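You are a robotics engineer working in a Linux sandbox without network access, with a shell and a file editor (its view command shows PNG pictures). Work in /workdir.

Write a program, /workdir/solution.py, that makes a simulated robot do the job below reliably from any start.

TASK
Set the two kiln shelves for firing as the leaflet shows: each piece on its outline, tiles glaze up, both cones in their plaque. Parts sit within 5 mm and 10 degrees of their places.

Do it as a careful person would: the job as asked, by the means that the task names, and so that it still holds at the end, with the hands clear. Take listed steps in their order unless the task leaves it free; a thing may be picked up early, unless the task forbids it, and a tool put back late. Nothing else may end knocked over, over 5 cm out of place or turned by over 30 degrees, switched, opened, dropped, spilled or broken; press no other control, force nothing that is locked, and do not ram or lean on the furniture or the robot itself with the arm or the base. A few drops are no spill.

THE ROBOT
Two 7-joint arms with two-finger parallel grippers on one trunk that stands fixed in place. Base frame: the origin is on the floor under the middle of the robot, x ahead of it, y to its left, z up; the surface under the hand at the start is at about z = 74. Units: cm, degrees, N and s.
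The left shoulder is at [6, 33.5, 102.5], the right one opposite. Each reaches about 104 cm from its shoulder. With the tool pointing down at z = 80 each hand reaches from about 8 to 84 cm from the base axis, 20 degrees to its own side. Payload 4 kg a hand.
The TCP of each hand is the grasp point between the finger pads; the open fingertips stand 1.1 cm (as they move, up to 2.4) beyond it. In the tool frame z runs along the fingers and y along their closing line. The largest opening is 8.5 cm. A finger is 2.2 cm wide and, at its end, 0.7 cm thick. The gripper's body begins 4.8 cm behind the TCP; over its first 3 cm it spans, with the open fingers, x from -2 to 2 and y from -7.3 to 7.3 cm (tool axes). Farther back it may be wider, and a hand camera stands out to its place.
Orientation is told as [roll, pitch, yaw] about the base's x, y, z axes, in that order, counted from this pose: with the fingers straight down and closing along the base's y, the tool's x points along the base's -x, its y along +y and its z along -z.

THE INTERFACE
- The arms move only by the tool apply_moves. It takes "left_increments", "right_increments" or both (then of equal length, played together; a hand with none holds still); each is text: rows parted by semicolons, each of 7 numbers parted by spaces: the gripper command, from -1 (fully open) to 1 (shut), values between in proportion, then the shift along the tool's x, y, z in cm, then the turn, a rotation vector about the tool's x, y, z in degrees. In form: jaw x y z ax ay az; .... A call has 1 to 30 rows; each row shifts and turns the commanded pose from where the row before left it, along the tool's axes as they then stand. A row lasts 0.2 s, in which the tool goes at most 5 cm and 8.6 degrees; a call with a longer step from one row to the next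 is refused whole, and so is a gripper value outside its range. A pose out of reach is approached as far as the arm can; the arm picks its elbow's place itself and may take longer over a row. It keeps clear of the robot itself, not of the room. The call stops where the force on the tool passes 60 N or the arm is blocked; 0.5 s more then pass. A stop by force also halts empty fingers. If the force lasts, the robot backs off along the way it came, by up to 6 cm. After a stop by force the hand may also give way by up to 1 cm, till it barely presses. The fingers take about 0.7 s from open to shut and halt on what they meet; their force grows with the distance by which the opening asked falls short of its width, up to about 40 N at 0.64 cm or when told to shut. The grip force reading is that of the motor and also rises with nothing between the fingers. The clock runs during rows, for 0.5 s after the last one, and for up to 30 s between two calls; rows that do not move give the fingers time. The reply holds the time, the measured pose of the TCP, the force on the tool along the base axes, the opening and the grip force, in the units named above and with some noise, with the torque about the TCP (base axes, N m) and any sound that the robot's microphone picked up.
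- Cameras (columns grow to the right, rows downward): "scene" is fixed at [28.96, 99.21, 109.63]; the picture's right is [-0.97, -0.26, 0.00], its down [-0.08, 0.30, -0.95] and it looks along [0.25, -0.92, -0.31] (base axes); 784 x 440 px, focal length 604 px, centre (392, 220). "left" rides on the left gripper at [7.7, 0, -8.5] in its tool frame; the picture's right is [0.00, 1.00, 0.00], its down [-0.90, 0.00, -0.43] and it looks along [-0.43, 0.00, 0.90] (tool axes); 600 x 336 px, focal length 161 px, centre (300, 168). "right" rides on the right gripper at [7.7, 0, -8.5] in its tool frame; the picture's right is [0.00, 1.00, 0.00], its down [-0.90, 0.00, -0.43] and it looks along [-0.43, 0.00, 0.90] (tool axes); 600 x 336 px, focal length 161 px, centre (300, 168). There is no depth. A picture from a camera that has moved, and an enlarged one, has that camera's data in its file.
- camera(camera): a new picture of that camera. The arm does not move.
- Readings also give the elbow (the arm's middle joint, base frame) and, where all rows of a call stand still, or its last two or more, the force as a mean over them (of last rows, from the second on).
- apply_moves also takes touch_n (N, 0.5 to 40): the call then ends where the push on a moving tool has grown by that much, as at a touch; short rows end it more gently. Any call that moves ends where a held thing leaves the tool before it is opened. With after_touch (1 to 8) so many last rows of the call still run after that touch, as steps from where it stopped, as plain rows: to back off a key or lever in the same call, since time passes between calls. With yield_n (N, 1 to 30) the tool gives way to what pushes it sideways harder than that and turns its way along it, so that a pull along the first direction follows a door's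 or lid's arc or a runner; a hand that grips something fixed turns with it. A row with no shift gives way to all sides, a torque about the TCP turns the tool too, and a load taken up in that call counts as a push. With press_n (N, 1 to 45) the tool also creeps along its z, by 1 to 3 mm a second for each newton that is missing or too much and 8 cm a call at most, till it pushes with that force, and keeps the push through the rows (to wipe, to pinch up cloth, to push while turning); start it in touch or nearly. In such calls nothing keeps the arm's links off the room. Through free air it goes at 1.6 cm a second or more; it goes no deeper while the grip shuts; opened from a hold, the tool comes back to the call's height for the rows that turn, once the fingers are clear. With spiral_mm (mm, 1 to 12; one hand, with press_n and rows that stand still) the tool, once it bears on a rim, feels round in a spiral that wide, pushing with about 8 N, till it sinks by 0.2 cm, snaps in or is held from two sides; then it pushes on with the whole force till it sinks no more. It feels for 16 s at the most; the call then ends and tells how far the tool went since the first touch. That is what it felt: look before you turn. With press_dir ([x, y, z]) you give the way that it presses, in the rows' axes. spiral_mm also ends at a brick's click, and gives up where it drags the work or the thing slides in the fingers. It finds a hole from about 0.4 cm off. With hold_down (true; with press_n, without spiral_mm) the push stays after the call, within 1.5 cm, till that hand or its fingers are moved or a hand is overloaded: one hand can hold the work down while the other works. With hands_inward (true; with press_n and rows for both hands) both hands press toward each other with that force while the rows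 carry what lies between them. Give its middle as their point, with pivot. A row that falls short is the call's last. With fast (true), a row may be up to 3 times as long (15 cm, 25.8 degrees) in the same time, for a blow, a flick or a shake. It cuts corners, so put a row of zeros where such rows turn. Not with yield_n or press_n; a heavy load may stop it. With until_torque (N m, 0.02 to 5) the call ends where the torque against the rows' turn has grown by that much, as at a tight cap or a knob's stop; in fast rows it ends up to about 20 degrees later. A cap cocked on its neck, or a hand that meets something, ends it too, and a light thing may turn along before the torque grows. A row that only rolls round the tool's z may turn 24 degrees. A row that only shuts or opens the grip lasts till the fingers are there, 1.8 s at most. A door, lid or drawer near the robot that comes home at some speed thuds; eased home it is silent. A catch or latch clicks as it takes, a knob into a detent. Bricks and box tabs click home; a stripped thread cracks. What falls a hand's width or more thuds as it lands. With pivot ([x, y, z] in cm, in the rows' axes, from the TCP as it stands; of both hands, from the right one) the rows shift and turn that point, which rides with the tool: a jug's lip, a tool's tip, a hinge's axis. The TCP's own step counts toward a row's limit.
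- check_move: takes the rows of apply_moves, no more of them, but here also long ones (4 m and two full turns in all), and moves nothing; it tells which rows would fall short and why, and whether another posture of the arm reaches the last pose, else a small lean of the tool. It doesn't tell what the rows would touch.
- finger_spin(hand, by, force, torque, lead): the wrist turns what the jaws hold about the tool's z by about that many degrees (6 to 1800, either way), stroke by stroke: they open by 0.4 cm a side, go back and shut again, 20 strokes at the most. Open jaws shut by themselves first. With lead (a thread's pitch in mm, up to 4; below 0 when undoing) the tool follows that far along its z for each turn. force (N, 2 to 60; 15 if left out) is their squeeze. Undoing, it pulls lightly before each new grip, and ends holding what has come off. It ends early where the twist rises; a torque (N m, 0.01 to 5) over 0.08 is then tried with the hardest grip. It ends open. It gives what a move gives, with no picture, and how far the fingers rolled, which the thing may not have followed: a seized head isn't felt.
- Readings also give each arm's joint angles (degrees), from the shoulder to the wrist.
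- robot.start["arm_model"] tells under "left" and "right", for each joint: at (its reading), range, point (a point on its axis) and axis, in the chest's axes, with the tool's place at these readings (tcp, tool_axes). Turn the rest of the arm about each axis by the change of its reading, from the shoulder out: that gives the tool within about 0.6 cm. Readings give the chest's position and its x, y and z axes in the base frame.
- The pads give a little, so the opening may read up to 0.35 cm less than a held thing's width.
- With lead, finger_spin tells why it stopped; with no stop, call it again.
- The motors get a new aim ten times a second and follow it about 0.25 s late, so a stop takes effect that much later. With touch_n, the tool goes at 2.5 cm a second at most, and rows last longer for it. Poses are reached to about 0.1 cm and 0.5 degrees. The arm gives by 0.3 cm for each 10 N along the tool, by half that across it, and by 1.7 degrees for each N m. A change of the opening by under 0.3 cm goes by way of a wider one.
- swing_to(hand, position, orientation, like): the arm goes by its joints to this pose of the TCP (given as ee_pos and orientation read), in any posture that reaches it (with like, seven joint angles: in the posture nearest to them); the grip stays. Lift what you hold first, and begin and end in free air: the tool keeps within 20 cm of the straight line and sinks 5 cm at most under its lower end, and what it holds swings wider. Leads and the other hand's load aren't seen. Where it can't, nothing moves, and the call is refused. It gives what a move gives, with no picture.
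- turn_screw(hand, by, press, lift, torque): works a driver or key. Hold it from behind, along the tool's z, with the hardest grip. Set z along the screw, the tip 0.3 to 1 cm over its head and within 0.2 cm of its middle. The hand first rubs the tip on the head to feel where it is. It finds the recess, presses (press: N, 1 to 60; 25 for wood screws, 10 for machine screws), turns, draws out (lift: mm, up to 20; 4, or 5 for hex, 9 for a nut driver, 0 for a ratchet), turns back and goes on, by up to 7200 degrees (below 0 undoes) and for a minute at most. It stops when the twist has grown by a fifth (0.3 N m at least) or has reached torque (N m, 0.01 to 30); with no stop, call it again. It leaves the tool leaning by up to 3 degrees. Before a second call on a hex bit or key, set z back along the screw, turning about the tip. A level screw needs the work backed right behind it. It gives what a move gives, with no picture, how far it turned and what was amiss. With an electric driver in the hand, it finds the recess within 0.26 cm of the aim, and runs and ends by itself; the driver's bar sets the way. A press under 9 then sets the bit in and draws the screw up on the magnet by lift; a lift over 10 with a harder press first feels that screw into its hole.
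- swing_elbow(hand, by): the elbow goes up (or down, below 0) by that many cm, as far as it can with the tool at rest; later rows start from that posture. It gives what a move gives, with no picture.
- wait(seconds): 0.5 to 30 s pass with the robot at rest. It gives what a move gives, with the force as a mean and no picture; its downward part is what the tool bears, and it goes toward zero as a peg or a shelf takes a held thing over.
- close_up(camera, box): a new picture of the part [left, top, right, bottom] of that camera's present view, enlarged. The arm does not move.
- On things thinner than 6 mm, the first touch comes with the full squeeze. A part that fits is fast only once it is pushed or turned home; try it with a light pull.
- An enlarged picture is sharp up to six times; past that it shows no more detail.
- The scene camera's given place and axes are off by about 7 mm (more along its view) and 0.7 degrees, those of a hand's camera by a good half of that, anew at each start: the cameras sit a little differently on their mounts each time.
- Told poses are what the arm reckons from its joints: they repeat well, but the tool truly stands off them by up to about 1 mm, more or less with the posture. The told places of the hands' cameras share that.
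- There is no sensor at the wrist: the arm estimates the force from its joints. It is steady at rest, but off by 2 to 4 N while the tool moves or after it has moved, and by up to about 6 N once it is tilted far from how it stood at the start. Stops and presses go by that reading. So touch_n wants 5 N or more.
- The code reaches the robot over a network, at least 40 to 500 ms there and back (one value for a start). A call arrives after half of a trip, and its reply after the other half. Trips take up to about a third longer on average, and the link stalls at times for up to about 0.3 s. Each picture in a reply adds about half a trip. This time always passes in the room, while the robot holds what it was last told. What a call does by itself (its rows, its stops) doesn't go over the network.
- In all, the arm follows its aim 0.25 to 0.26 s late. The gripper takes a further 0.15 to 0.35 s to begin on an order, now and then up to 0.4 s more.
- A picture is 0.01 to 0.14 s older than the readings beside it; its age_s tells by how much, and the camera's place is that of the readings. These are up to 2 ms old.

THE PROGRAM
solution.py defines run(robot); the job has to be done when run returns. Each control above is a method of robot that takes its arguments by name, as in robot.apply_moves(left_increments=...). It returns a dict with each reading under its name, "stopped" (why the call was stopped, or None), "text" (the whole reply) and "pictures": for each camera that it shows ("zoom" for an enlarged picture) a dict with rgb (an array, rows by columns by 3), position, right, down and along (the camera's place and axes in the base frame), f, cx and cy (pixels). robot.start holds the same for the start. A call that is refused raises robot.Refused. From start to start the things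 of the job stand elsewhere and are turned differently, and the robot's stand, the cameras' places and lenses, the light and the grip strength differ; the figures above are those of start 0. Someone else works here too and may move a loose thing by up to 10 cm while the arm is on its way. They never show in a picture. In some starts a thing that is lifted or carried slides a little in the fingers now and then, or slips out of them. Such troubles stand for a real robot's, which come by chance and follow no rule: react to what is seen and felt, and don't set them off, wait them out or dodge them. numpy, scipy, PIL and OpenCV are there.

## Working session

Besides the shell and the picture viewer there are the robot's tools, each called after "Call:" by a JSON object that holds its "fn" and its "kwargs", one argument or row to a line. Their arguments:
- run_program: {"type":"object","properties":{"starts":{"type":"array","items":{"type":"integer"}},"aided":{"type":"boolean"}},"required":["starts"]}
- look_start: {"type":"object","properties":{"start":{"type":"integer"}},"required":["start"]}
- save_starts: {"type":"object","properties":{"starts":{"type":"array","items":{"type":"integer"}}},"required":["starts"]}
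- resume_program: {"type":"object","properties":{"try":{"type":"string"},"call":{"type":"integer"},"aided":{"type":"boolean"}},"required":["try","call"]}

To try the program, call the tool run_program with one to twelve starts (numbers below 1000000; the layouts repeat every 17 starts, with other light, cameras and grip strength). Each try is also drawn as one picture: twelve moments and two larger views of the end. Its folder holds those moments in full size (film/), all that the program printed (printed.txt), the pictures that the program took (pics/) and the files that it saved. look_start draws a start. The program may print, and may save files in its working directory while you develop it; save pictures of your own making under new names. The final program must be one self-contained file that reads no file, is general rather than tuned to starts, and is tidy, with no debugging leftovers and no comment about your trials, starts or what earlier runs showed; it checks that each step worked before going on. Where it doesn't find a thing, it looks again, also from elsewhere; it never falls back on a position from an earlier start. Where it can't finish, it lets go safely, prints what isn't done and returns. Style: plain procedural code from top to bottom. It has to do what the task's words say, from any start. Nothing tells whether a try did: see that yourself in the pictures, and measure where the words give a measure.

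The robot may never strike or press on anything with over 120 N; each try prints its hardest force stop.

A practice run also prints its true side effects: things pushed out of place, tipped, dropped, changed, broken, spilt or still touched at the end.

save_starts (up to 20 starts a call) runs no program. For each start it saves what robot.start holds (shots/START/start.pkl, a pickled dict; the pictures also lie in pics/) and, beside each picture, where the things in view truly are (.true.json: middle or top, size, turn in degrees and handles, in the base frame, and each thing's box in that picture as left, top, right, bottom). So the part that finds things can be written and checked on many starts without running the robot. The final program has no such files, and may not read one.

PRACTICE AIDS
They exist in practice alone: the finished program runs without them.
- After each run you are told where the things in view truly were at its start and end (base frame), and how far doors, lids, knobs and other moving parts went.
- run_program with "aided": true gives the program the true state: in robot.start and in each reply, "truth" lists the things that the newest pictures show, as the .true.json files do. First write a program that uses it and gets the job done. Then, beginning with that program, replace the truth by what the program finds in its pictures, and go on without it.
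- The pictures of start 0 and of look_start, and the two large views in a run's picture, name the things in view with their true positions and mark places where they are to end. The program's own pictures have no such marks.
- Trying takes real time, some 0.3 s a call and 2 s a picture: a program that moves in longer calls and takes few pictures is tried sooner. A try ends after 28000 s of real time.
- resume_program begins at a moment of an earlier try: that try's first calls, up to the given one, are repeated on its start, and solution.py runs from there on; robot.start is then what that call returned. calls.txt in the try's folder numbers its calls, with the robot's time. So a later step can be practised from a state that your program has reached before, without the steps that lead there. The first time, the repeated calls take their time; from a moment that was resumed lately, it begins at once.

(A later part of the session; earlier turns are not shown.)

```bash
cd /workdir; cat src/p1_geom.py src/p2_things.py src/p3_move.py
```

```text
"""Loads two kiln shelves as the leaflet shows: hexagons, props, upper shelf, plaque, tiles and cones.

The hand cameras find every piece. Each one is looked at before it is picked, again in the fingers over
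its outline, and once more after it is let go. Both hands together carry the upper shelf.
"""
from contextlib import suppress
from functools import lru_cache
from itertools import product

import cv2
import numpy as np
from scipy.optimize import nnls
from scipy.spatial import ConvexHull
from scipy.spatial.transform import Rotation

# ---------------------------------------------------------------- poses (4 x 4 matrices; cm and degrees)

UP = np.array([0.0, 0.0, 1.0])
inv = np.linalg.inv
norm = np.linalg.norm


def pose(x=0.0, y=0.0, z=0.0, yaw=0.0, pitch=0.0, roll=0.0):
    T = np.eye(4)
    T[:3, :3] = Rotation.from_euler("xyz", [roll, pitch, yaw], degrees=True).as_matrix()
    T[:3, 3] = x, y, z
    return T


def twist(v):
    """The pose of a shift and a rotation vector."""
    T = np.eye(4)
    T[:3, :3] = Rotation.from_rotvec(v[3:], degrees=True).as_matrix()
    T[:3, 3] = v[:3]
    return T


def untwist(T):
    return np.r_[T[:3, 3], Rotation.from_matrix(T[:3, :3]).as_rotvec(degrees=True)]


def apart(A, B):
    """The distance and the angle between two poses."""
    return norm(untwist(inv(A) @ B).reshape(2, 3), axis=1)


def moved(T, shift):
    T = T.copy()
    T[:3, 3] += shift
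    return T


def carry(T, points):
    return np.asarray(points) @ T[:3, :3].T + T[:3, 3]


def bearing(way):
    return np.degrees(np.arctan2(way[1], way[0]))


def heading(angle):
    return np.array([np.cos(np.radians(angle)), np.sin(np.radians(angle)), 0.0])


def tilt_of(T):
    return np.degrees(np.arccos(np.clip(T[2, 2], -1, 1)))


def wrap(angle, period=360.0):
    return (angle + period / 2) % period - period / 2


def tool_pose(x, y, z, facing, pitch=0.0, roll=0.0):
    """Fingers down, the camera on the side `facing`; pitch swings the fingertips toward that side."""
    return pose(x, y, z, facing, -pitch, roll + 180)


def tool_numbers(T):
    roll, pitch, facing = Rotation.from_matrix(T[:3, :3]).as_euler("xyz", degrees=True)
    return np.r_[T[:3, 3], facing, -pitch, wrap(roll - 180)]


# ---------------------------------------------------------------- convex solids

def rect(length, width, z, x=0.0, y=0.0):
    return np.array([[x + a * length / 2, y + b * width / 2, z] for a, b in ((1, 1), (-1, 1), (-1, -1), (1, -1))])


def polygon(sides, radius, z, x=0.0, y=0.0):
    a = np.arange(sides) * 2 * np.pi / sides
    return np.c_[x + radius * np.cos(a), y + radius * np.sin(a), np.full(sides, z)]


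def ring(corners):
    return list(zip(corners, np.roll(corners, -1, axis=0)))


def prism(foot, top):
    return ring(foot) + ring(top) + list(zip(foot, top))


def solid(*corners):
    corners = np.vstack(corners)
    return {"corners": corners, "planes": np.unique(ConvexHull(corners).equations.round(6), axis=0)}


def placed(T, solids):
    back = inv(T)
    return [{"corners": carry(T, s["corners"]), "planes": s["planes"] @ back} for s in solids]


def levels(solids):
    """The lowest and the highest z of the solids."""
    z = np.concatenate([s["corners"][:, 2] for s in solids])
    return z.min(), z.max()


def beyond_faces(solids, others):
    """For each pair, how far the other solid lies outside the face that parts them best."""
    planes = np.vstack([s["planes"] for s in solids])
    heights = planes[:, :3] @ np.vstack([s["corners"] for s in others]).T + planes[:, 3:]
    least = np.minimum.reduceat(heights, np.cumsum([0] + [len(s["corners"]) for s in others[:-1]]), axis=1)
    return np.maximum.reduceat(least, np.cumsum([0] + [len(s["planes"]) for s in solids[:-1]]), axis=0)


def distances(solids, others):
    """The gap between each pair of solids: exact where it is small, else a lower bound."""
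    gaps = np.maximum(beyond_faces(solids, others), beyond_faces(others, solids).T)
    for i, k in zip(*np.nonzero(gaps < 1.5)):
        links = (solids[i]["corners"][:, None] - others[k]["corners"]).reshape(-1, 3)
        mix = nnls(np.vstack([links.T, np.ones(len(links))]), np.r_[0, 0, 0, 1.0], maxiter=1000)[0]
        gaps[i, k] = norm(mix @ links) / mix.sum()
    return gaps


# ---------------------------------------------------------------- the kit (origins at the middle of the foot)

def dots(segments, spacing):
    """Points along the segments, with the segments' directions."""
    points, ways = [], []
    for a, b in segments:
        n = max(1, round(norm(b - a) / spacing) - 1)
        points += [a + (b - a) * (k + 1) / (n + 1) for k in range(n)]
        ways += [(b - a) / norm(b - a)] * n
    return np.array(points).reshape(-1, 3), np.array(ways).reshape(-1, 3)


def shape(solids, edges=(), lines=(), bevels=(), rims=(), feet=(), spacing=0.3, **facts):
    """A form: its solids, and what to look for in pictures.

    Lines are drawn ones, bevels show only in outline, rims are brighter on their inner side and feet darker."""
    groups = edges, lines, bevels, rims, feet
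    points, ways = dots([segment for group in groups for segment in group], spacing)
    sort = np.repeat(["edge", "line", "bevel", "rim", "foot"], [len(dots(group, spacing)[0]) for group in groups])
    return {"solids": solids, "opaque": solids, "painted": [s["corners"] for s in solids], "glazed": False, "flat": False,
            "points": points, "ways": ways, "sort": sort, **facts}


def shelf_shape(length, width, height, outlines):
    top = rect(length, width, height)
    lines = [line for outline in outlines for line in ring(outline + height * UP)]
    return shape([solid(top, rect(length, width, 0))], rims=ring(top), lines=lines, spacing=0.7,
                 size=(length, width, height), turns=2)


def tile_shape(foot, top, **facts):
    """A bare wall up to the rim, then glaze, with a bevel from the shoulder to the top."""
    rim, shoulder = foot + 0.72 * UP, foot + 0.88 * UP
    return shape([solid(foot, shoulder, top)], bevels=ring(shoulder) + ring(top), rims=ring(rim), feet=ring(foot),
                 painted=[np.vstack([rim, top])], glazed=True, flat=True, bites=[BITE], **facts)


HEXAGON_SPOTS = [(0, 3.342), (0, -3.342), *product((5.786, -5.786), [0]), *product((5.786, -5.786), (6.684, -6.684))]
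PROP_SPOTS = list(product((11.77, -11.77), (5.586, -5.586)))
LINER_SPOTS = [(8.278, 4.19), (-8.278, -4.19)]
OBLONG_SPOTS = [(8.278, -3.591), (-8.278, 3.591)]
POCKET_SPOTS = [(2.8, 0), (-2.8, 0)]
BITE = 0.12
STAND_HEIGHT = 3.5
STAND_BARS = [(2.7, 9.3, 7), (2.7, 9.3, -7), (12, 3.1, 0)]
PROP = rect(2.69, 2.69, 0), rect(2.69, 2.69, 5.05)
PLAQUE = rect(11.2, 3.4, 0), rect(11.2, 3.4, 1.2)
POCKETS = [edge for s in POCKET_SPOTS for edge in ring(rect(3.34, 2.74, 1.2, *s)) + ring(rect(2.94, 2.34, 1, *s))]
CARD = np.array([[15.2, 21.05, 26.5], [0, 21.05, 0.3], [0, -21.05, 0.3], [15.2, -21.05, 26.5]])
CONE_BASE = rect(2.77, 2.17, 0), rect(2.77, 2.17, 1.92)
CONE_SPIRE = polygon(3, 0.77, 1.92, 0.11), polygon(3, 0.26, 6.18, 0.6)

# turns: how many ways round it fits. holds: the camera's side and the width between the fingers.
# bites: the fingertips' height over its foot. slack: how far from its middle it may be held.
FORMS = {
    "bottom shelf": shelf_shape(30, 22, 2.2, [polygon(6, 3.077, 0, *s) for s in HEXAGON_SPOTS]
                                + [rect(3.04, 3.04, 0, *s) for s in PROP_SPOTS]),
    "upper shelf": shelf_shape(28, 15, 1.5, [rect(3.64, 11.42, 0)] + [rect(10.42, 2.14, 0, *s) for s in LINER_SPOTS]
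                               + [rect(10.42, 5.335, 0, *s) for s in OBLONG_SPOTS]),
    "hexagon": tile_shape(polygon(6, 2.91, 0), polygon(6, 2.81, 1.03),
                          turns=6, holds=[(a, 5.08) for a in range(0, 360, 60)], slack=[0]),
    "liner": tile_shape(rect(10.12, 1.86, 0), rect(9.94, 1.68, 1.03),
                        turns=2, holds=[(0, 1.9), (180, 1.9)], slack=[0, 2, -2, 3.8, -3.8]),
    "oblong": tile_shape(rect(10.12, 5.04, 0), rect(9.94, 4.86, 1.03),
                         turns=2, holds=[(0, 5.08), (180, 5.08)], slack=[0, 2, -2]),
    "prop": shape([solid(*PROP)], prism(*PROP) + ring(polygon(12, 0.66, 5.05)),
                  turns=4, holds=[(a, 2.8) for a in range(0, 360, 90)], bites=[2.0, 3.0], slack=[0]),
    "plaque": shape([solid(*PLAQUE)], prism(*PLAQUE) + POCKETS, opaque=[solid(PLAQUE[0], PLAQUE[0] + UP)],
                    flat=True, turns=2, holds=[(0, 3.4), (180, 3.4)], bites=[BITE], slack=[0, 2, -2]),
    "cone": shape([solid(*CONE_BASE), solid(*CONE_SPIRE)], prism(*CONE_BASE) + prism(*CONE_SPIRE)[3:], spacing=0.2,
                  turns=1, holds=[(0, 2.2), (180, 2.2), (90, 2.8), (270, 2.8)], bites=[0.85], slack=[0]),
    "stand": shape([solid(rect(a, b, 0, x), rect(a, b, STAND_HEIGHT, x)) for a, b, x in STAND_BARS]),
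    "leaflet": shape([solid(rect(20.4, 42.1, 0, 10.2), CARD)], rims=ring(CARD)[:3], spacing=1.5),
    "wall": shape([solid(rect(4, 300, 0, 22.2), rect(4, 300, 80, 22.2))]),
}

# What each kind of piece goes on, and where on it.
SEATS = {
    "hexagon": ("bottom shelf", [pose(*s, 2.2) for s in HEXAGON_SPOTS]),
    "prop": ("bottom shelf", [pose(*s, 2.2) for s in PROP_SPOTS]),
    "upper shelf": ("bottom shelf", [pose(z=7.28)]),
    "plaque": ("upper shelf", [pose(z=1.5, yaw=90)]),
    "liner": ("upper shelf", [pose(*s, 1.5) for s in LINER_SPOTS]),
    "oblong": ("upper shelf", [pose(*s, 1.5) for s in OBLONG_SPOTS]),
    "cone": ("plaque", [pose(*s, 0.52) for s in POCKET_SPOTS]),
}
PIECES = ("prop", "plaque", "cone", "oblong", "liner", "hexagon")
POSTURES = {"upright": pose(), "upside down": pose(roll=180), "left up": pose(roll=90), "right up": pose(roll=-90),
            "back up": pose(pitch=90), "front up": pose(pitch=-90)}


def corners_of(kind):
    return FORMS[kind]["solids"][0]["corners"]


def radius_of(kind):
    return norm(corners_of(kind)[:, :2], axis=1).max()


def middle_of(kind, T):
    return carry(T, (corners_of(kind).min(axis=0) + corners_of(kind).max(axis=0)) / 2)


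def resting(kind, posture):
    """The pose of a piece that lies over the origin in that posture."""
    turn = POSTURES[posture]
    return moved(turn, -np.r_[middle_of(kind, turn)[:2], carry(turn, corners_of(kind))[:, 2].min()])


def posture_of(kind, T):
    """The posture into which a piece so turned would settle."""
    return max(POSTURES, key=lambda name: POSTURES[name][2, :3] @ (T[2, :3] / np.ptp(corners_of(kind), axis=0)))


# ---------------------------------------------------------------- the robot

SIDE = {"left": 1, "right": -1}
UPPER_ARM, FOREARM, WRIST_TO_TCP = 42.1, 31.4, 31.0
EASY_POSTURE = [-36, 27, 0, 84, 0, 69, 36]
FULL_GAP = 8.5
HAND_BODY = [solid(rect(6, 6, -5.85), polygon(8, 4.8, -11), polygon(8, 4.8, -35), rect(3, 4, -8.5, -5)),
             solid(rect(6, 6, -12.5, 7), rect(3, 5, -7, 8))]


def fingertip(gap):
    """How far the fingertips stand beyond the TCP."""
    return np.sqrt(5.75 ** 2 - (gap / 2 - 0.57) ** 2) - 3.3


@lru_cache(None)
def hand_solids(gap):
    """Both fingers with their links, then the palm and, last, the camera; in the tool's frame."""
    g, tip = gap / 2, fingertip(gap)
    bars = [(1.1, (g, tip), (g + 0.75, tip), (g, tip - 3.8), (g + 0.75, tip - 3.8)),
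            (0.9, (g + 0.3, tip - 1.4), (g + 1.4, tip - 1.9), (g + 3.1, tip - 4.9), (g + 3.1, tip - 5.6), (g + 0.3, tip - 5)),
            (1.95, (g + 0.15, tip - 4.2), (g + 0.8, tip - 3.8), (g + 1.4, tip - 4.5), (2.2, -8), (0.7, -7.4)),
            (1.4, (g + 2, tip - 5), (g + 3.1, tip - 5), (6.9, -8.5), (6.2, -9.4), (3, -9))]
    finger = [solid([[s * half, y, z] for y, z in corners for s in (1, -1)]) for half, *corners in bars]
    return finger + placed(pose(yaw=180), finger) + HAND_BODY


def hand_at(T, gap):
    return placed(T, hand_solids(round(min(gap, FULL_GAP), 1)))


# ---------------------------------------------------------------- what is known so far

ARMS = {hand: {"mount": np.eye(4), "load": [], "asked": FULL_GAP, "missed": []} for hand in SIDE}
TABLE = {"z": 74.0}
THINGS = []
CHECKS = {}


def all_of(kind):
    return [thing for thing in THINGS if thing["kind"] == kind]


def the(kind):
    return next(iter(all_of(kind)), None)


def set_pose(thing, T):
    """A thing's bulk reaches down to the table: what is clear of it can be lowered there from above."""
    solids = placed(T, FORMS[thing["kind"]]["solids"])
    bulk = [solid(s["corners"] + 0.1 * UP, s["corners"] * [1, 1, 0]) for s in solids]
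    thing.update(T=T, solids=solids, bulk=bulk)


def remember(kind, T, **facts):
    THINGS.append({"kind": kind, "lost": False, "astray": False, "seat": None, **facts})
    set_pose(THINGS[-1], T)
    return THINGS[-1]


def others(*things):
    return [other for other in THINGS if not any(other is thing for thing in things)]


def load_on(thing):
    """What is seated on this thing."""
    return [other for other in THINGS if other["seat"] is not None and SEATS[other["kind"]][0] == thing["kind"]]


def set_pose_with_load(thing, T):
    for other in load_on(thing):
        set_pose_with_load(other, T @ inv(thing["T"]) @ other["T"])
    set_pose(thing, T)


def forget(*things):
    THINGS[:] = others(*things)


def seats_of(kinds):
    return [(kind, seat) for kind in kinds for seat in range(len(SEATS[kind][1]))]


def solids_of(things):
    return [s for thing in things for s in thing["solids"]]


# ---------------------------------------------------------------- moving the arms

def take_readings(reply):
    for hand, arm in ARMS.items():
        arm["at"] = pose(*reply[hand + "_ee_pos"], *reply[hand + "_orientation"][::-1]) @ pose(pitch=180)
        arm["gap"] = reply[hand + "_finger_gap"]
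        arm["force"] = np.array(reply[hand + "_contact_force"])
        arm["joints"] = reply[hand + "_joint angles"]
        arm["elbow"] = np.array(reply[hand + "_elbow"])


def shoulder(hand):
    return np.array([6.0, 33.5 * SIDE[hand], 102.5])


def raised_elbow(hand, T):
    """Where the wrist is for this tool pose, and the elbow at its highest."""
    wrist = T[:3, 3] - WRIST_TO_TCP * T[:3, 2]
    span = norm(wrist - shoulder(hand))
    along = (wrist - shoulder(hand)) / span
    over = UP - along * along[2]
    cosine = min(1, (UPPER_ARM ** 2 + span ** 2 - FOREARM ** 2) / (2 * UPPER_ARM * span))
    return wrist, shoulder(hand) + UPPER_ARM * (cosine * along + np.sqrt(1 - cosine ** 2) * over / norm(over))


def strain(hand, T, leeway=0.0):
    """A cost for how near this pose takes the arm to the ends of its joints; infinite beyond them."""
    wrist, elbow = raised_elbow(hand, T)
    span = norm(wrist - shoulder(hand))
    forearm = (wrist - elbow) / norm(wrist - elbow)
    outward = heading(bearing(wrist - shoulder(hand)))
    inward = outward * forearm[2] - UP * (forearm @ outward)
    bend = np.degrees(np.arctan2(inward @ T[:3, 2], forearm @ T[:3, 2]))
    turn = abs(bearing(forearm @ T[:3, :3]))
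    trunk = np.hypot(wrist[0] - 6, max(0, SIDE[hand] * wrist[1] - 5, -SIDE[hand] * wrist[1] - 40))
    if not (27 - leeway < span < 72 + leeway / 2 and 8 - 10 * leeway < bend < 112 and turn < 155 + 5 * leeway
            and trunk > 17 - 2 * leeway):
        return np.inf
    if any(np.abs(T - missed).max() < 1 and np.abs(T - missed)[:3, :3].max() < 0.1 for missed in ARMS[hand]["missed"]):
        return np.inf
    return max(0, span - 67, 33 - span, 22 - trunk) + max(0, 25 - bend, bend - 100) / 4 + (turn / 90) ** 3


def leg(hand, A, B, pace=1.0):
    """The poses, one for each row, from A to B. The hand turns the way that its last joint allows."""
    a, b = tool_numbers(A), tool_numbers(B)
    for numbers, T in ((a, A), (b, B)):
        outward = bearing(raised_elbow(hand, T)[0] - shoulder(hand))
        if apart(T, ARMS[hand]["aim"]).max() < 1:
            outward -= SIDE[hand] * ARMS[hand]["joints"][6]
        numbers[3] = outward + wrap(numbers[3] - outward)
    if abs(wrap(b[3] - a[3])) < 15:
        b[3] = a[3] + wrap(b[3] - a[3])
    rows = int(np.ceil(max(norm(b[:3] - a[:3]) / 4.8, norm(b[3:] - a[3:]) / 7.5, 0.01) / pace))
    return [tool_pose(*(a + (b - a) * (k + 1) / rows)) for k in range(rows)]


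def through(hand, *poses, pace=1.0):
    """The rows from where the hand is through these poses."""
    stops = [ARMS[hand]["aim"], *poses]
    return [T for A, B in zip(stops, stops[1:]) for T in leg(hand, A, B, pace)]


def increments(paths):
    """Each hand's path, written as rows."""
    texts = {}
    for hand, path in paths.items():
        jaw = np.clip(1 - 2 * ARMS[hand]["asked"] / FULL_GAP, -1, 1)
        steps = [untwist(inv(A) @ B) for A, B in zip([ARMS[hand]["aim"], *path], path)]
        texts[hand + "_increments"] = ";".join(" ".join(f"{v:.4f}" for v in [jaw, *step]) for step in steps)
    return texts


def play(robot, paths, **options):
    """Move each hand along its path. Tells whether all of them got to the end."""
    for first in range(0, max(map(len, paths.values())), 30):
        parts = {hand: path[first:first + 30] for hand, path in paths.items()}
        try:
            reply = robot.apply_moves(**increments(parts), **options)
        except robot.Refused:
            return False
        take_readings(reply)
        cut_short = bool(reply["stopped"]) or "out of reach" in reply["text"]
        for hand, part in parts.items():
            arm = ARMS[hand]
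            if hand + " hand out of reach" in reply["text"]:
                arm["missed"].append(paths[hand][-1])
            share = 1 if cut_short else 0 if len(paths) == 2 else 0.3
            arm["aim"] = part[-1] @ twist(share * untwist(inv(part[-1]) @ arm["at"]))
        if cut_short:
            return False
    return True


def go(robot, hand, *poses, pace=1.0, **options):
    return play(robot, {hand: through(hand, *poses, pace=pace)}, **options)


def set_gap(robot, hand, gap):
    ARMS[hand]["asked"] = gap
    return play(robot, {hand: [ARMS[hand]["aim"]] * 3})


def gaps_to(solids, things):
    """How near the solids come to each of the things."""
    if not things:
        return np.zeros(0)
    gaps = distances(solids, [s for thing in things for s in thing["bulk"]]).min(axis=0)
    return np.minimum.reduceat(gaps, np.cumsum([0] + [len(thing["bulk"]) for thing in things[:-1]]))


def way_cost(hand, stops, gap):
    """A cost for going through these poses, which grows steeply when the way is tight or out of reach."""
    path = [T for A, B in zip(stops, stops[1:]) for T in leg(hand, A, B, 0.5)]
    effort = np.minimum([strain(hand, T, leeway=1) for T in path], 90).max()
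    room = 1.5
    for T in path:
        body = hand_at(T, gap) + placed(T, ARMS[hand]["load"])
        room = min([room, *gaps_to(body, THINGS)])
        if room < 0.1:
            break
    return effort + np.interp(room, (0, 0.5, 1.5), (200, 30, 0)) + 0.05 * len(path)


def travel(robot, hand, goal, gap=None):
    """Rise no higher than is needed to clear everything, cross over, and come down to the goal."""
    arm = ARMS[hand]
    start = arm["aim"]
    arm["asked"] = arm["asked"] if gap is None else gap
    middle = (start[:3, 3] + goal[:3, 3]) / 2
    easy = shoulder(hand) + 58 * heading(bearing(middle - shoulder(hand)))
    plumb = [tool_pose(*tool_numbers(T)[:4]) for T in (start, goal)]
    detours = [[], [(start, middle)], [(goal, middle)], [(start, easy), (goal, easy)], [(T, middle) for T in plumb]]
    lowest = max(goal[2, 3], min(start[2, 3], TABLE["z"] + 18))
    best, least = None, np.inf
    for slanting, rise, detour in product((False, True), (0, 1.5, 3, 4.5, 6, 8, 11, 15), detours):
        cost = rise + 2 * len(detour) + 12 * slanting
        if cost < least:
            spots = [(start, start[:3, 3]), *detour, (goal, goal[:3, 3])]
            stops = [moved(T, np.r_[spot[:2], lowest + rise] - T[:3, 3]) for T, spot in spots]
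            if slanting or start[2, 3] > stops[0][2, 3]:
                stops[0] = start
            cost += way_cost(hand, stops, max(arm["asked"], arm["gap"]))
            if cost < least:
                best, least = stops, cost
    return go(robot, hand, best[0], *best, goal, goal)


def lift_elbow(robot, hand):
    sag = raised_elbow(hand, ARMS[hand]["at"])[1][2] - ARMS[hand]["elbow"][2]
    if sag > 1.5:
        with suppress(robot.Refused):
            take_readings(robot.swing_elbow(hand=hand, by=float(sag)))


def twisted(hand):
    """Whether the arm has drifted into a posture that leaves its joints little room."""
    joints = np.array(ARMS[hand]["joints"])
    return joints[1] < 0 or np.abs(joints[[0, 2, 4]]).max() > 105


def park(robot, hand):
    """Bring the hand to its place at the side, with the arm in its easy posture."""
    arm, rest = ARMS[hand], tool_pose(45, 62 * SIDE[hand], TABLE["z"] + 24, 0)
    if apart(arm["aim"], rest)[0] > 2:
        lift_elbow(robot, hand)
        travel(robot, hand, rest)
    if (twisted(hand) or apart(arm["aim"], rest)[0] > 2) and arm["at"][2, 3] > TABLE["z"] + 18:
        with suppress(robot.Refused):
            take_readings(robot.swing_to(hand=hand, position=rest[:3, 3].tolist(), orientation=[0, 0, 180], like=EASY_POSTURE))
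            arm.update(aim=arm["at"], missed=[])


def take_turn(robot, hand):
    """Get the other hand out of the way, and this arm's elbow up."""
    park(robot, "left" if hand == "right" else "right")
    if twisted(hand):
        park(robot, hand)
    lift_elbow(robot, hand)
```

```bash
cd /workdir; cat src/p4_see.py src/p5_find.py
```

```text
# ---------------------------------------------------------------- pictures, and fitting forms to their edges

def make_view(hand, picture):
    arm, told = ARMS[hand], np.eye(4)
    axes = np.c_[picture["right"], picture["down"], picture["along"]]
    told[:3] = np.c_[Rotation.from_matrix(axes).as_matrix(), picture["position"]]
    arm["at"] = told @ inv(arm.setdefault("camera", inv(arm["at"]) @ told))
    hands = [s for a in ARMS.values() for s in hand_at(a["at"], a["gap"])[:-1 if a is arm else None]]
    return {"hand": hand, "told": told, "hands": hands, "f": picture["f"],
            "centre": np.array([picture["cx"], picture["cy"]]) - 0.5,
            "image": cv2.GaussianBlur(np.asarray(picture["rgb"], np.float32), (0, 0), 0.9)}


def look(robot, hand):
    return make_view(hand, robot.camera(camera=hand)["pictures"][hand])


def look_closely(robot, hand, solids):
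    """An enlarged picture of these solids."""
    whole = {**ARMS[hand]["first view"], "told": ARMS[hand]["at"] @ ARMS[hand]["camera"]}
    size = np.array(whole["image"].shape[1::-1])
    uv = project(whole, np.vstack([s["corners"] for s in solids])).clip(0, size)
    half = size / 2 * np.clip(((np.ptp(uv, axis=0) + 30) / size).max(), 0.3, 1)
    middle = np.clip((uv.min(axis=0) + uv.max(axis=0)) / 2, half, size - half)
    box = [int(round(v)) for v in (*(middle - half), *(middle + half))]
    return make_view(hand, robot.close_up(camera=hand, box=box)["pictures"]["zoom"])


def eye(view):
    return view["told"] @ ARMS[view["hand"]]["mount"]


def project(view, points):
    local = carry(inv(eye(view)), points)
    return view["centre"] + view["f"] * local[..., :2] / np.maximum(local[..., 2:], 0.1)


def cast(view, pixel, z):
    """Where the ray through this pixel meets the level z."""
    E = eye(view)
    ray = E[:3, :3] @ np.r_[(pixel - view["centre"]) / view["f"], 1]
    return E[:3, 3] + ray * (z - E[2, 3]) / min(ray[2], -0.02)


def sample(image, pixels):
    flat = pixels.reshape(-1, pixels.shape[-2], 2).astype(np.float32)
    return cv2.remap(image, flat, None, cv2.INTER_LINEAR, borderMode=cv2.BORDER_REPLICATE).reshape(pixels.shape[:-1] + image.shape[2:])


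def hidden(origin, points, solids, grow):
    """Which points lie behind the solids, grown by that much, as seen from the origin."""
    planes = np.vstack([s["planes"] for s in solids])
    firsts = np.cumsum([0] + [len(s["planes"]) for s in solids[:-1]])
    rate = (points - origin) @ planes[:, :3].T
    t = (grow - planes[:, :3] @ origin - planes[:, 3]) / np.where(np.abs(rate) < 1e-9, 1e-9, rate)
    enter = np.maximum.reduceat(np.where(rate < 0, t, 0), firsts, axis=1)
    leave = np.minimum.reduceat(np.where(rate >= 0, t, 1), firsts, axis=1)
    return (np.maximum(enter, 0) < np.minimum(leave, 1)).any(axis=1)


def in_sight(view, points, screens=()):
    uv = project(view, points)
    inside = np.all((uv > 6) & (uv < np.array(view["image"].shape[1::-1]) - 7), axis=1)
    return inside & ~hidden(eye(view)[:3, 3], points, [*view["hands"], *screens], 0.08)


def find_edges(view, form, T, reach, screens=()):
    """For each visible edge point, the strongest edge or drawn line within `reach` cm across it."""
    points, origin = carry(T, form["points"]), eye(view)[:3, 3]
    tested = np.where(form["sort"][:, None] == "bevel", 2 * points - origin, points)
    seen = in_sight(view, points, screens) & ~hidden(origin, tested, placed(T, form["opaque"]), -0.01)
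    if seen.sum() < 3:
        return None
    points = points[seen]
    uv = project(view, points)
    way = project(view, points + 0.01 * form["ways"][seen] @ T[:3, :3].T) - uv
    normal = way[:, ::-1] * [1, -1] / np.maximum(norm(way, axis=1, keepdims=True), 1e-9)
    scale = carry(inv(eye(view)), points)[:, 2] / view["f"]
    span = np.maximum(reach / scale, 1.5)
    steps = np.arange(-np.ceil(span.max()) - 2, np.ceil(span.max()) + 2.1, 0.5)
    profile = sample(view["image"], uv[:, None] + normal[:, None] * steps[:, None])
    change, sort = profile[:, 4:-2] - profile[:, 2:-4], form["sort"][seen, None]
    edge_on = np.abs(((project(view, points + 0.7 * T[:3, 2]) - uv) * normal).sum(axis=1, keepdims=True)) < 2.5
    step = norm(change, axis=2) * (edge_on | (T[2, 2] < 0.8) | (sort != np.where(change.sum(axis=2) > 0, "foot", "rim")))
    line = (profile[:, 6:] + profile[:, :-6] - 2 * profile[:, 3:-3]).mean(axis=2)
    response = np.where(sort == "line", line, step)
    offsets, inner = steps[4:-4], response[:, 1:-1]
    peaks = (inner >= response[:, :-2]) & (inner > response[:, 2:]) & (np.abs(offsets) <= span[:, None])
    merit = peaks * np.sqrt(np.maximum(inner, 0)) * np.exp(-(offsets / span[:, None]) ** 2)
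    best = merit.argmax(axis=1)
    a, b, c = (response[np.arange(len(best)), best + k] for k in range(3))
    offset = offsets[best] + 0.25 * np.clip((a - c) / np.minimum(a - 2 * b + c, -1e-6), -1, 1)
    return {"view": view, "points": form["points"][seen], "seen": seen, "pixels": uv + normal * offset[:, None],
            "normal": normal * scale[:, None], "weight": (merit.max(axis=1) > 0) * np.clip((b - 2) / 10, 0, 1)}


def misses(found, T):
    """How far, in cm, the form's edges at this pose lie from those found."""
    return np.concatenate([((project(e["view"], carry(T, e["points"])) - e["pixels"]) * e["normal"]).sum(axis=1)
                           for e in found])


def solve(residuals, weight, x, spread, noise):
    """Robust least squares, each unknown drawn toward zero according to its spread."""
    free = np.flatnonzero(spread)
    prior = 1 / np.asarray(spread, float)[free] ** 2
    for _ in range(2):
        r = residuals(x)
        J = np.array([(residuals(x + 0.01 * np.eye(len(x))[k]) - r) / 0.01 for k in free]).T
        w = weight / (1 + (r / noise) ** 2) / 0.1 ** 2
        x[free] -= np.linalg.solve(J.T @ (J * w[:, None]) + np.diag(prior), J.T @ (w * r) + prior * x[free])
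    return x


LEVEL = (1, 1, 0, 0, 0, 15)


def refine(views, kind, T, screens=(), spread=LEVEL, frame=None, reaches=(0.45, 0.3, 0.2, 0.12, 0.1)):
    """Fit a pose to the edges, as far as `spread` frees each shift and turn along the frame's axes.

    Returns it with the share of the visible edge points that agree."""
    frame = pose(*T[:3, 3]) if frame is None else frame
    start, x = inv(frame) @ T, np.zeros(6)
    for reach in reaches:
        found = [e for e in (find_edges(v, FORMS[kind], frame @ twist(x) @ start, reach, screens) for v in views) if e]
        if sum(len(e["weight"]) for e in found) < 12:
            return T, 0.0
        weight = np.concatenate([e["weight"] for e in found])
        x = solve(lambda y: misses(found, frame @ twist(y) @ start), weight, x, spread, reach / 2)
    T = frame @ twist(x) @ start
    allowed = np.maximum(0.075, 0.7 * np.concatenate([norm(e["normal"], axis=1) for e in found]))
    return T, np.mean((np.abs(misses(found, T)) < allowed) & (weight > 0.25))


def closeness(view, kind, T):
    """How exactly the form's edges at this pose lie on those of the picture, from 0 to 1."""
    edges = find_edges(view, FORMS[kind], T, 0.1)
    return np.mean((edges["weight"] > 0.25) / (1 + (misses([edges], T) / 0.04) ** 2)) if edges else 0.0


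def refine_widely(views, kind, T, spread, screens=()):
    """The best of the fits begun at this pose and round about it."""
    best = T, 0.0
    for x, y in product((0, 1.1, -1.1), repeat=2):
        fit = refine(views, kind, T @ pose(x, y), screens, spread, reaches=(1, 0.7, 0.4, 0.2, 0.1))
        best = max(best, fit, key=lambda fit: fit[1])
        if best[1] > 0.88:
            break
    return best


def refine_finely(views, kind, T, screens=()):
    """A level fit that does not rest on a wrong edge close beside the right one."""
    best = refine(views, kind, T, screens)
    turn = np.degrees(0.2 / radius_of(kind))
    for _ in range(2):
        around = best[0]
        for x, y, yaw in np.vstack([np.eye(3), -np.eye(3)]) * [0.2, 0.2, turn] if 0.3 < best[1] < 0.96 else ():
            fit = refine(views, kind, around @ pose(x, y, 0, yaw), screens, reaches=(0.12, 0.1, 0.1))
            best = fit if fit[1] > best[1] + 0.01 else best
        if best[0] is around:
            break
    return best


def fit_mount(views, shelf):
    """Fit how the camera really sits on its hand, and the shelf's pose. Tells whether all the views then agree."""
    arm, kind, start, x = ARMS[views[0]["hand"]], shelf["kind"], shelf["T"], np.zeros(10)

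    def apply(y):
        arm["mount"] = twist(y[:6])
        return start @ pose(*y[6:])

    poses = [refine_widely([view], kind, apply(x), (1, 1, 1, 1, 1, 3))[0] for view in views]
    for reach, noise in ((0.15, 2), (0.3, 0.15), (0.2, 0.1), (0.12, 0.06), (0.1, 0.05)):
        found = [e for e in (find_edges(view, FORMS[kind], T, reach) for view, T in zip(views, poses)) if e]
        weight = np.concatenate([e["weight"] for e in found])
        x = solve(lambda y: misses(found, apply(y)), weight, x, [0.5] * 3 + [0.6] * 3 + [5, 5, 1, 5], noise)
        poses = [apply(x)] * len(views)
    set_pose(shelf, poses[0])
    fits = [refine([view], kind, shelf["T"]) for view in views]
    LOG.append(("mount", x.round(2), [(apart(T, shelf["T"])[0].round(2), share.round(2)) for T, share in fits]))
    return all(share > 0.7 and apart(T, shelf["T"])[0] < 0.25 for T, share in fits)


# ---------------------------------------------------------------- finding things

def paint(view, corner_sets, grow=0):
    """The pixels covered by the convex hulls of these sets of corners."""
    mask = np.zeros(view["image"].shape[:2], np.uint8)
    back = inv(eye(view))
    for corners in corner_sets:
        local = carry(back, corners)
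        ahead, behind = local[local[:, 2] > 0.5], local[local[:, 2] <= 0.5, None]
        if len(ahead):
            cuts = ahead + (behind - ahead) * (0.5 - ahead[:, 2:]) / (behind - ahead)[..., 2:]
            local = np.vstack([ahead, cuts.reshape(-1, 3)])
            uv = view["centre"] + view["f"] * local[:, :2] / local[:, 2:]
            cv2.fillConvexPoly(mask, cv2.convexHull(np.int32(uv * 8)), 255, cv2.LINE_AA, 3)
    return cv2.dilate(mask, np.ones((2 * grow + 1,) * 2, np.uint8)) > 250


def cover(view, solids, grow=0):
    return paint(view, [s["corners"] for s in solids], grow)


def silhouette(view, kind, T, grow=0):
    return paint(view, [carry(T, corners) for corners in FORMS[kind]["painted"]], grow)


def shelves():
    return all_of("bottom shelf") + all_of("upper shelf")


def sort_colours(view):
    """Add to the view which pixels have each kind's colour, judged against the table's."""
    spots = np.array(list(product(range(30, 78, 2), range(-50, 51, 2), [TABLE["z"]])))
    spots = spots[in_sight(view, spots, solids_of(THINGS))]
    if len(spots) > 10:
        TABLE[view["hand"]] = np.median(sample(view["image"], project(view, spots)), axis=0)
    ratio = (view["image"] + 4) / (TABLE[view["hand"]] + 4)
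    grey = ratio.mean(axis=2)
    red, blue, light = (ratio[..., 0] - ratio[..., 1]) / grey, (ratio[..., 2] - ratio[..., 1]) / grey, np.log(grey)
    hue, strength = np.degrees(np.arctan2(-blue, red)), np.hypot(red, blue)
    lit = ratio.max(axis=2) > 0.4
    warm = lit & (strength > 0.24)
    pale = (light > 0.2) & (strength < 0.35) & (light + 2 * (red - blue) > 0.5)
    pink = (light > np.where(red > 0.11, -0.45, 0.1)) & (strength < 0.3) & (red > 0.05) & (red + blue > -0.01)
    for shelf in shelves():
        top = paint(view, [shelf["solids"][0]["corners"][:4]], 2)
        bare = top & pale & ~cover(view, solids_of(t for t in THINGS if t["kind"] in PIECES))
        if bare.sum() > 50:
            pink &= ~top | (red + blue > np.median((red + blue)[bare]) + 0.045)
    masks = {"hexagon": pink, "prop": warm & (hue > 58) & (hue < 90), "cone": warm & (hue > 27) & (hue < 52),
             "plaque": warm & (hue > 10) & (hue < 30), "liner": lit & (blue > 0.2) & (red > 0.05),
             "oblong": (light > 0.1) & (red < -0.05) & (blue < -0.05), "pale": pale,
             "table": (strength < np.where(light < -0.6, 0.25, 0.15)) & ~pale & (light > -1.6)}
    view["colours"] = {name: cv2.medianBlur(mask.astype(np.uint8), 3) > 0 for name, mask in masks.items()}
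    hands = cover(view, view["hands"], 2) | (cover(view, view["hands"], 14) & (light < -1.3))
    view["blind"] = np.pad(hands[1:-1, 1:-1], 1, constant_values=True)
    return view


def best_rectangle(views, z, length, width, angles):
    """The pose of the pale rectangle that stands out best on the level z, and how well (up to 2)."""
    xs, ys = np.arange(20, 98, 0.5), np.arange(-65, 65, 0.5)
    grid = np.stack(np.meshgrid(xs, ys, [z], indexing="ij"), axis=-1)[:, :, 0]
    votes = [sample(np.float32((2 * v["colours"]["pale"] - 1) * ~v["blind"]), project(v, grid)) for v in views]
    plan = np.sum(votes, axis=0) / np.maximum(np.abs(votes).sum(axis=0), 1)
    offsets = np.dstack(np.mgrid[-50:51, -50:51]) * 0.5
    fits = []
    for angle in angles:
        u, v = offsets @ heading(angle)[:2], offsets @ heading(angle + 90)[:2]
        out = np.maximum(np.abs(u) - length / 2, np.abs(v) - width / 2)
        inside, around = (out < 0) & (out > -3), (out > 0) & (out < 2)
        score = cv2.filter2D(plan, -1, inside / inside.sum() - around / around.sum(), borderType=cv2.BORDER_CONSTANT)
        i, k = np.unravel_index(score.argmax(), score.shape)
        fits.append((pose(xs[i], ys[k], z, angle), score[i, k]))
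    return max(fits, key=lambda fit: fit[1])


def fit_shelf(views, kind, T, screens=()):
    """A shelf's pose near this one and on the same level, if its edges and outlines are there; else None."""
    fits = [refine_widely([v], kind, T, (1, 1, 0.5, 0, 0, 10), screens) for v in views
            if in_sight(v, carry(T, FORMS[kind]["points"])).mean() > 0.6]
    found, share = max(fits, key=lambda fit: fit[1], default=(T, 0))
    return moved(found, (T[2, 3] - found[2, 3]) * UP) if share > 0.45 else None


def find_shelf(views, kind, foot):
    """The pose of a shelf whose underside is at that level, or None."""
    length, width, height = FORMS[kind]["size"]
    return fit_shelf(views, kind, moved(best_rectangle(views, foot + height, length, width, range(0, 180, 3))[0], -height * UP))


def find_leaflet(views):
    """The pose at which the card's edges stand out best against the table, or None."""
    form, spots, fits = FORMS["leaflet"], np.array(list(product(range(66, 96), range(-28, 29), [TABLE["z"]]))), []
    inward = 0.8 * np.cross([-0.87, 0, 0.5], form["ways"])
    lights = [np.where(view["blind"], np.nan, np.log(view["image"].mean(axis=2) + 4)) for view in views]
    for yaw in range(-14, 15, 2):
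        sides = [spots[:, None] + carry(pose(yaw=yaw), form["points"] + way * inward) for way in (1, -1)]
        contrast = [np.subtract(*(sample(light, project(view, side)) for side in sides)) for view, light in zip(views, lights)]
        score = np.nansum(np.clip(np.hstack(contrast) / 0.4, -1, 1), axis=1) / len(inward)
        fits.append((pose(*spots[score.argmax()], yaw), score.max()))
    T, score = max(fits, key=lambda fit: fit[1])
    LOG.append(("leaflet", score))
    return T if score > 0.9 else None


def floor_at(point, headroom=np.inf):
    """The level of what a piece would lie on here, leaving out a shelf that is farther than that above the point."""
    tops = [levels(s["solids"])[1] for s in shelves()
            if np.all(np.abs(carry(inv(s["T"]), point)[:2]) < np.array(FORMS[s["kind"]]["size"][:2]) / 2)]
    return max([TABLE["z"], *(top for top in tops if top < point[2] + headroom)])


def floors():
    return [TABLE["z"], *(levels(shelf["solids"])[1] for shelf in shelves())]


def laid_flat(kind, T):
    """The pose in which a piece would come to rest from this one, with no other piece in its way."""
    middle, rest = middle_of(kind, T), resting(kind, posture_of(kind, T))
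    return pose(*middle[:2], floor_at(middle, 0), bearing((T @ inv(rest))[:, 0])) @ rest


def patches(mask):
    """The area and the middle of each patch in the mask."""
    solid_part = cv2.morphologyEx(np.uint8(mask), cv2.MORPH_OPEN, np.ones((3, 3), np.uint8))
    _, _, sizes, middles = cv2.connectedComponentsWithStats(solid_part)
    return list(zip(sizes[1:, 4], middles[1:]))


def evidence(view, kind, floor, things):
    """+1 where the picture has this kind's colour, -1 where not, 0 where one of the things may be in the way."""
    tall = [t for t in things if levels(t["solids"])[1] > floor + 0.5]
    alike = [t for t in tall if t["kind"] == kind or t["kind"] not in PIECES or t["astray"]]
    sides = cover(view, solids_of(shelves()), 2) & ~paint(view, [s["solids"][0]["corners"][:4] for s in shelves()])
    unclear = view["blind"] | cover(view, solids_of(alike), 2) | sides
    return np.where(view["colours"][kind], 1, -1 * ~cover(view, solids_of(tall), 1)).astype(np.float32) * ~unclear


def agreement(view, kind, T, signs):
    """The share of a piece that is in plain view, and how much of that has its colour."""
    corners = project(view, carry(T, np.vstack(FORMS[kind]["painted"])))
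    if np.any(corners < 0) or np.any(corners > view["image"].shape[1::-1]):
        return 0, 0
    inside = signs[silhouette(view, kind, T)]
    return np.mean(inside != 0), np.sum(inside > 0) / max(np.sum(inside != 0), 1)


def match(view, kind, T, signs):
    """Slide the silhouette over the evidence. Gives the best pose on the same level, and its score."""
    shadow = silhouette(view, kind, T).astype(np.uint8)
    x, y, w, h = cv2.boundingRect(shadow)
    if not w:
        return T, -np.inf
    pad = max(w, h) // 2
    window = signs[max(y - pad, 0):y + h + pad, max(x - pad, 0):x + w + pad]
    scores = cv2.matchTemplate(window, np.float32(shadow[y:y + h, x:x + w]), cv2.TM_CCORR)
    _, score, _, corner = cv2.minMaxLoc(scores)
    middle = carry(T, np.vstack(FORMS[kind]["painted"]).mean(axis=0))
    shift = np.array(corner) - [min(x, pad), min(y, pad)]
    return moved(T, cast(view, project(view, middle) + shift, middle[2]) - middle), score


def fit_piece(view, kind, pixel, floor, signs, things):
    """The pose of a piece of this kind that shows at that pixel, or None."""
    form, fits = FORMS[kind], []
    for yaw in range(0, 360 // form["turns"], 12):
        T = pose(yaw=yaw)
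        middle = carry(T, np.vstack(form["painted"]).mean(axis=0))
        fits.append(match(view, kind, moved(T, cast(view, pixel, floor + middle[2]) - middle), signs))
    fits.sort(key=lambda fit: -fit[1])
    screens = solids_of(t for t in things if levels(t["solids"])[1] > floor + 0.5)
    fits = [refine([view], kind, match(view, kind, T, signs)[0], screens) for T, _ in fits[:8 if kind == "cone" else 2]]
    T, share = max(fits, key=lambda fit: fit[1] + agreement(view, kind, fit[0], signs)[1])
    plain, coloured = agreement(view, kind, T, signs)
    body = cover(view, placed(T, form["solids"]), 2)
    around = cover(view, placed(T, form["solids"]), 5) & ~body & (signs != 0)
    ground = view["colours"]["table" if floor == TABLE["z"] else "pale"] & (signs < 0)
    LOG.append((kind, T[:3, 3].round(1), np.round([plain, coloured, share, ground[around].mean() if around.any() else -1], 2)))
    if plain > 0.55 and coloured > 0.7 and share > 0.5 and ground[around].sum() > 0.5 * around.sum() \
            and abs(floor_at(T[:3, 3]) - floor) < 0.1:
        return T


LOG = []


def range_to(view, T):
    return norm(T[:3, 3] - eye(view)[:3, 3])


def doubt_pieces(view):
    """Mark the pieces that are not where they were; measure those that are nearer than before."""
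    for piece in [t for t in THINGS if t["kind"] in PIECES and not t["astray"] and range_to(view, t["T"]) < 50]:
        signs = evidence(view, piece["kind"], levels(piece["solids"])[0], others(piece))
        plain, coloured = agreement(view, piece["kind"], piece["T"], signs)
        if plain > 0.5:
            piece["lost"] = coloured < 0.5 and (piece["T"][2, 3] > TABLE["z"] + 1 or
                                                refine([view], piece["kind"], piece["T"], screens_for(piece))[1] < 0.85)
        if plain > 0.7 and not piece["lost"] and range_to(view, piece["T"]) < 0.8 * piece["range"]:
            measure(view, piece)


def doubt_shelves(view):
    """Mark a shelf that is in plain view but whose edges are not where they were."""
    for shelf in [s for s in shelves() if range_to(view, s["T"]) < 40]:
        if in_sight(view, carry(shelf["T"], FORMS[shelf["kind"]]["points"]), screens_for(shelf)).mean() > 0.6:
            shelf["lost"] = fit_shelf([view], shelf["kind"], shelf["T"], screens_for(shelf)) is None
            LOG.append(("shelf lost", shelf["kind"])) if shelf["lost"] else 0


def find_pieces(view):
    """Add the pieces that the picture shows and that are not yet known."""
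    for kind, floor in product(PIECES, floors()):
        known = [t for t in THINGS if not t["lost"]]
        signs = evidence(view, kind, floor, known)
        for area, pixel in patches(signs > 0):
            T = pose(*cast(view, pixel, floor + 1) - UP)
            if area < 30 or range_to(view, T) > 55 or abs(T[1, 3]) > 68 or abs(floor_at(T[:3, 3]) - floor) > 0.1:
                continue
            if 0.3 < area / max(silhouette(view, kind, T).sum(), 1) < 3.5:
                T = fit_piece(view, kind, pixel, floor, signs, known)
                if T is not None:
                    lost = [t for t in all_of(kind) if t["lost"]]
                    forget(*sorted(lost, key=lambda t: apart(t["T"], T)[0])[:1])
                    known.append(remember(kind, T, range=range_to(view, T)))
                    signs = evidence(view, kind, floor, known)


def screens_for(thing):
    return solids_of(t for t in others(thing) if not t["lost"] and levels(t["solids"])[1] > levels(thing["solids"])[0] + 0.5)


def measure(view, thing, screens=()):
    """Fit a known thing to its edges in this view. Tells whether they are there."""
    T, share = refine_finely([view], thing["kind"], thing["T"], [*screens, *screens_for(thing)])
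    LOG.append(("measure " + thing["kind"], T[:3, 3].round(2), np.round([*apart(T, thing["T"]), share], 2)))
    if share > 0.5:
        set_pose_with_load(thing, T)
        thing["range"] = range_to(view, T)
    return share > 0.5


def study(view):
    """Bring what is known up to date with this picture."""
    sort_colours(view)
    doubt_shelves(view)
    doubt_pieces(view)
    find_pieces(view)
    return view
```

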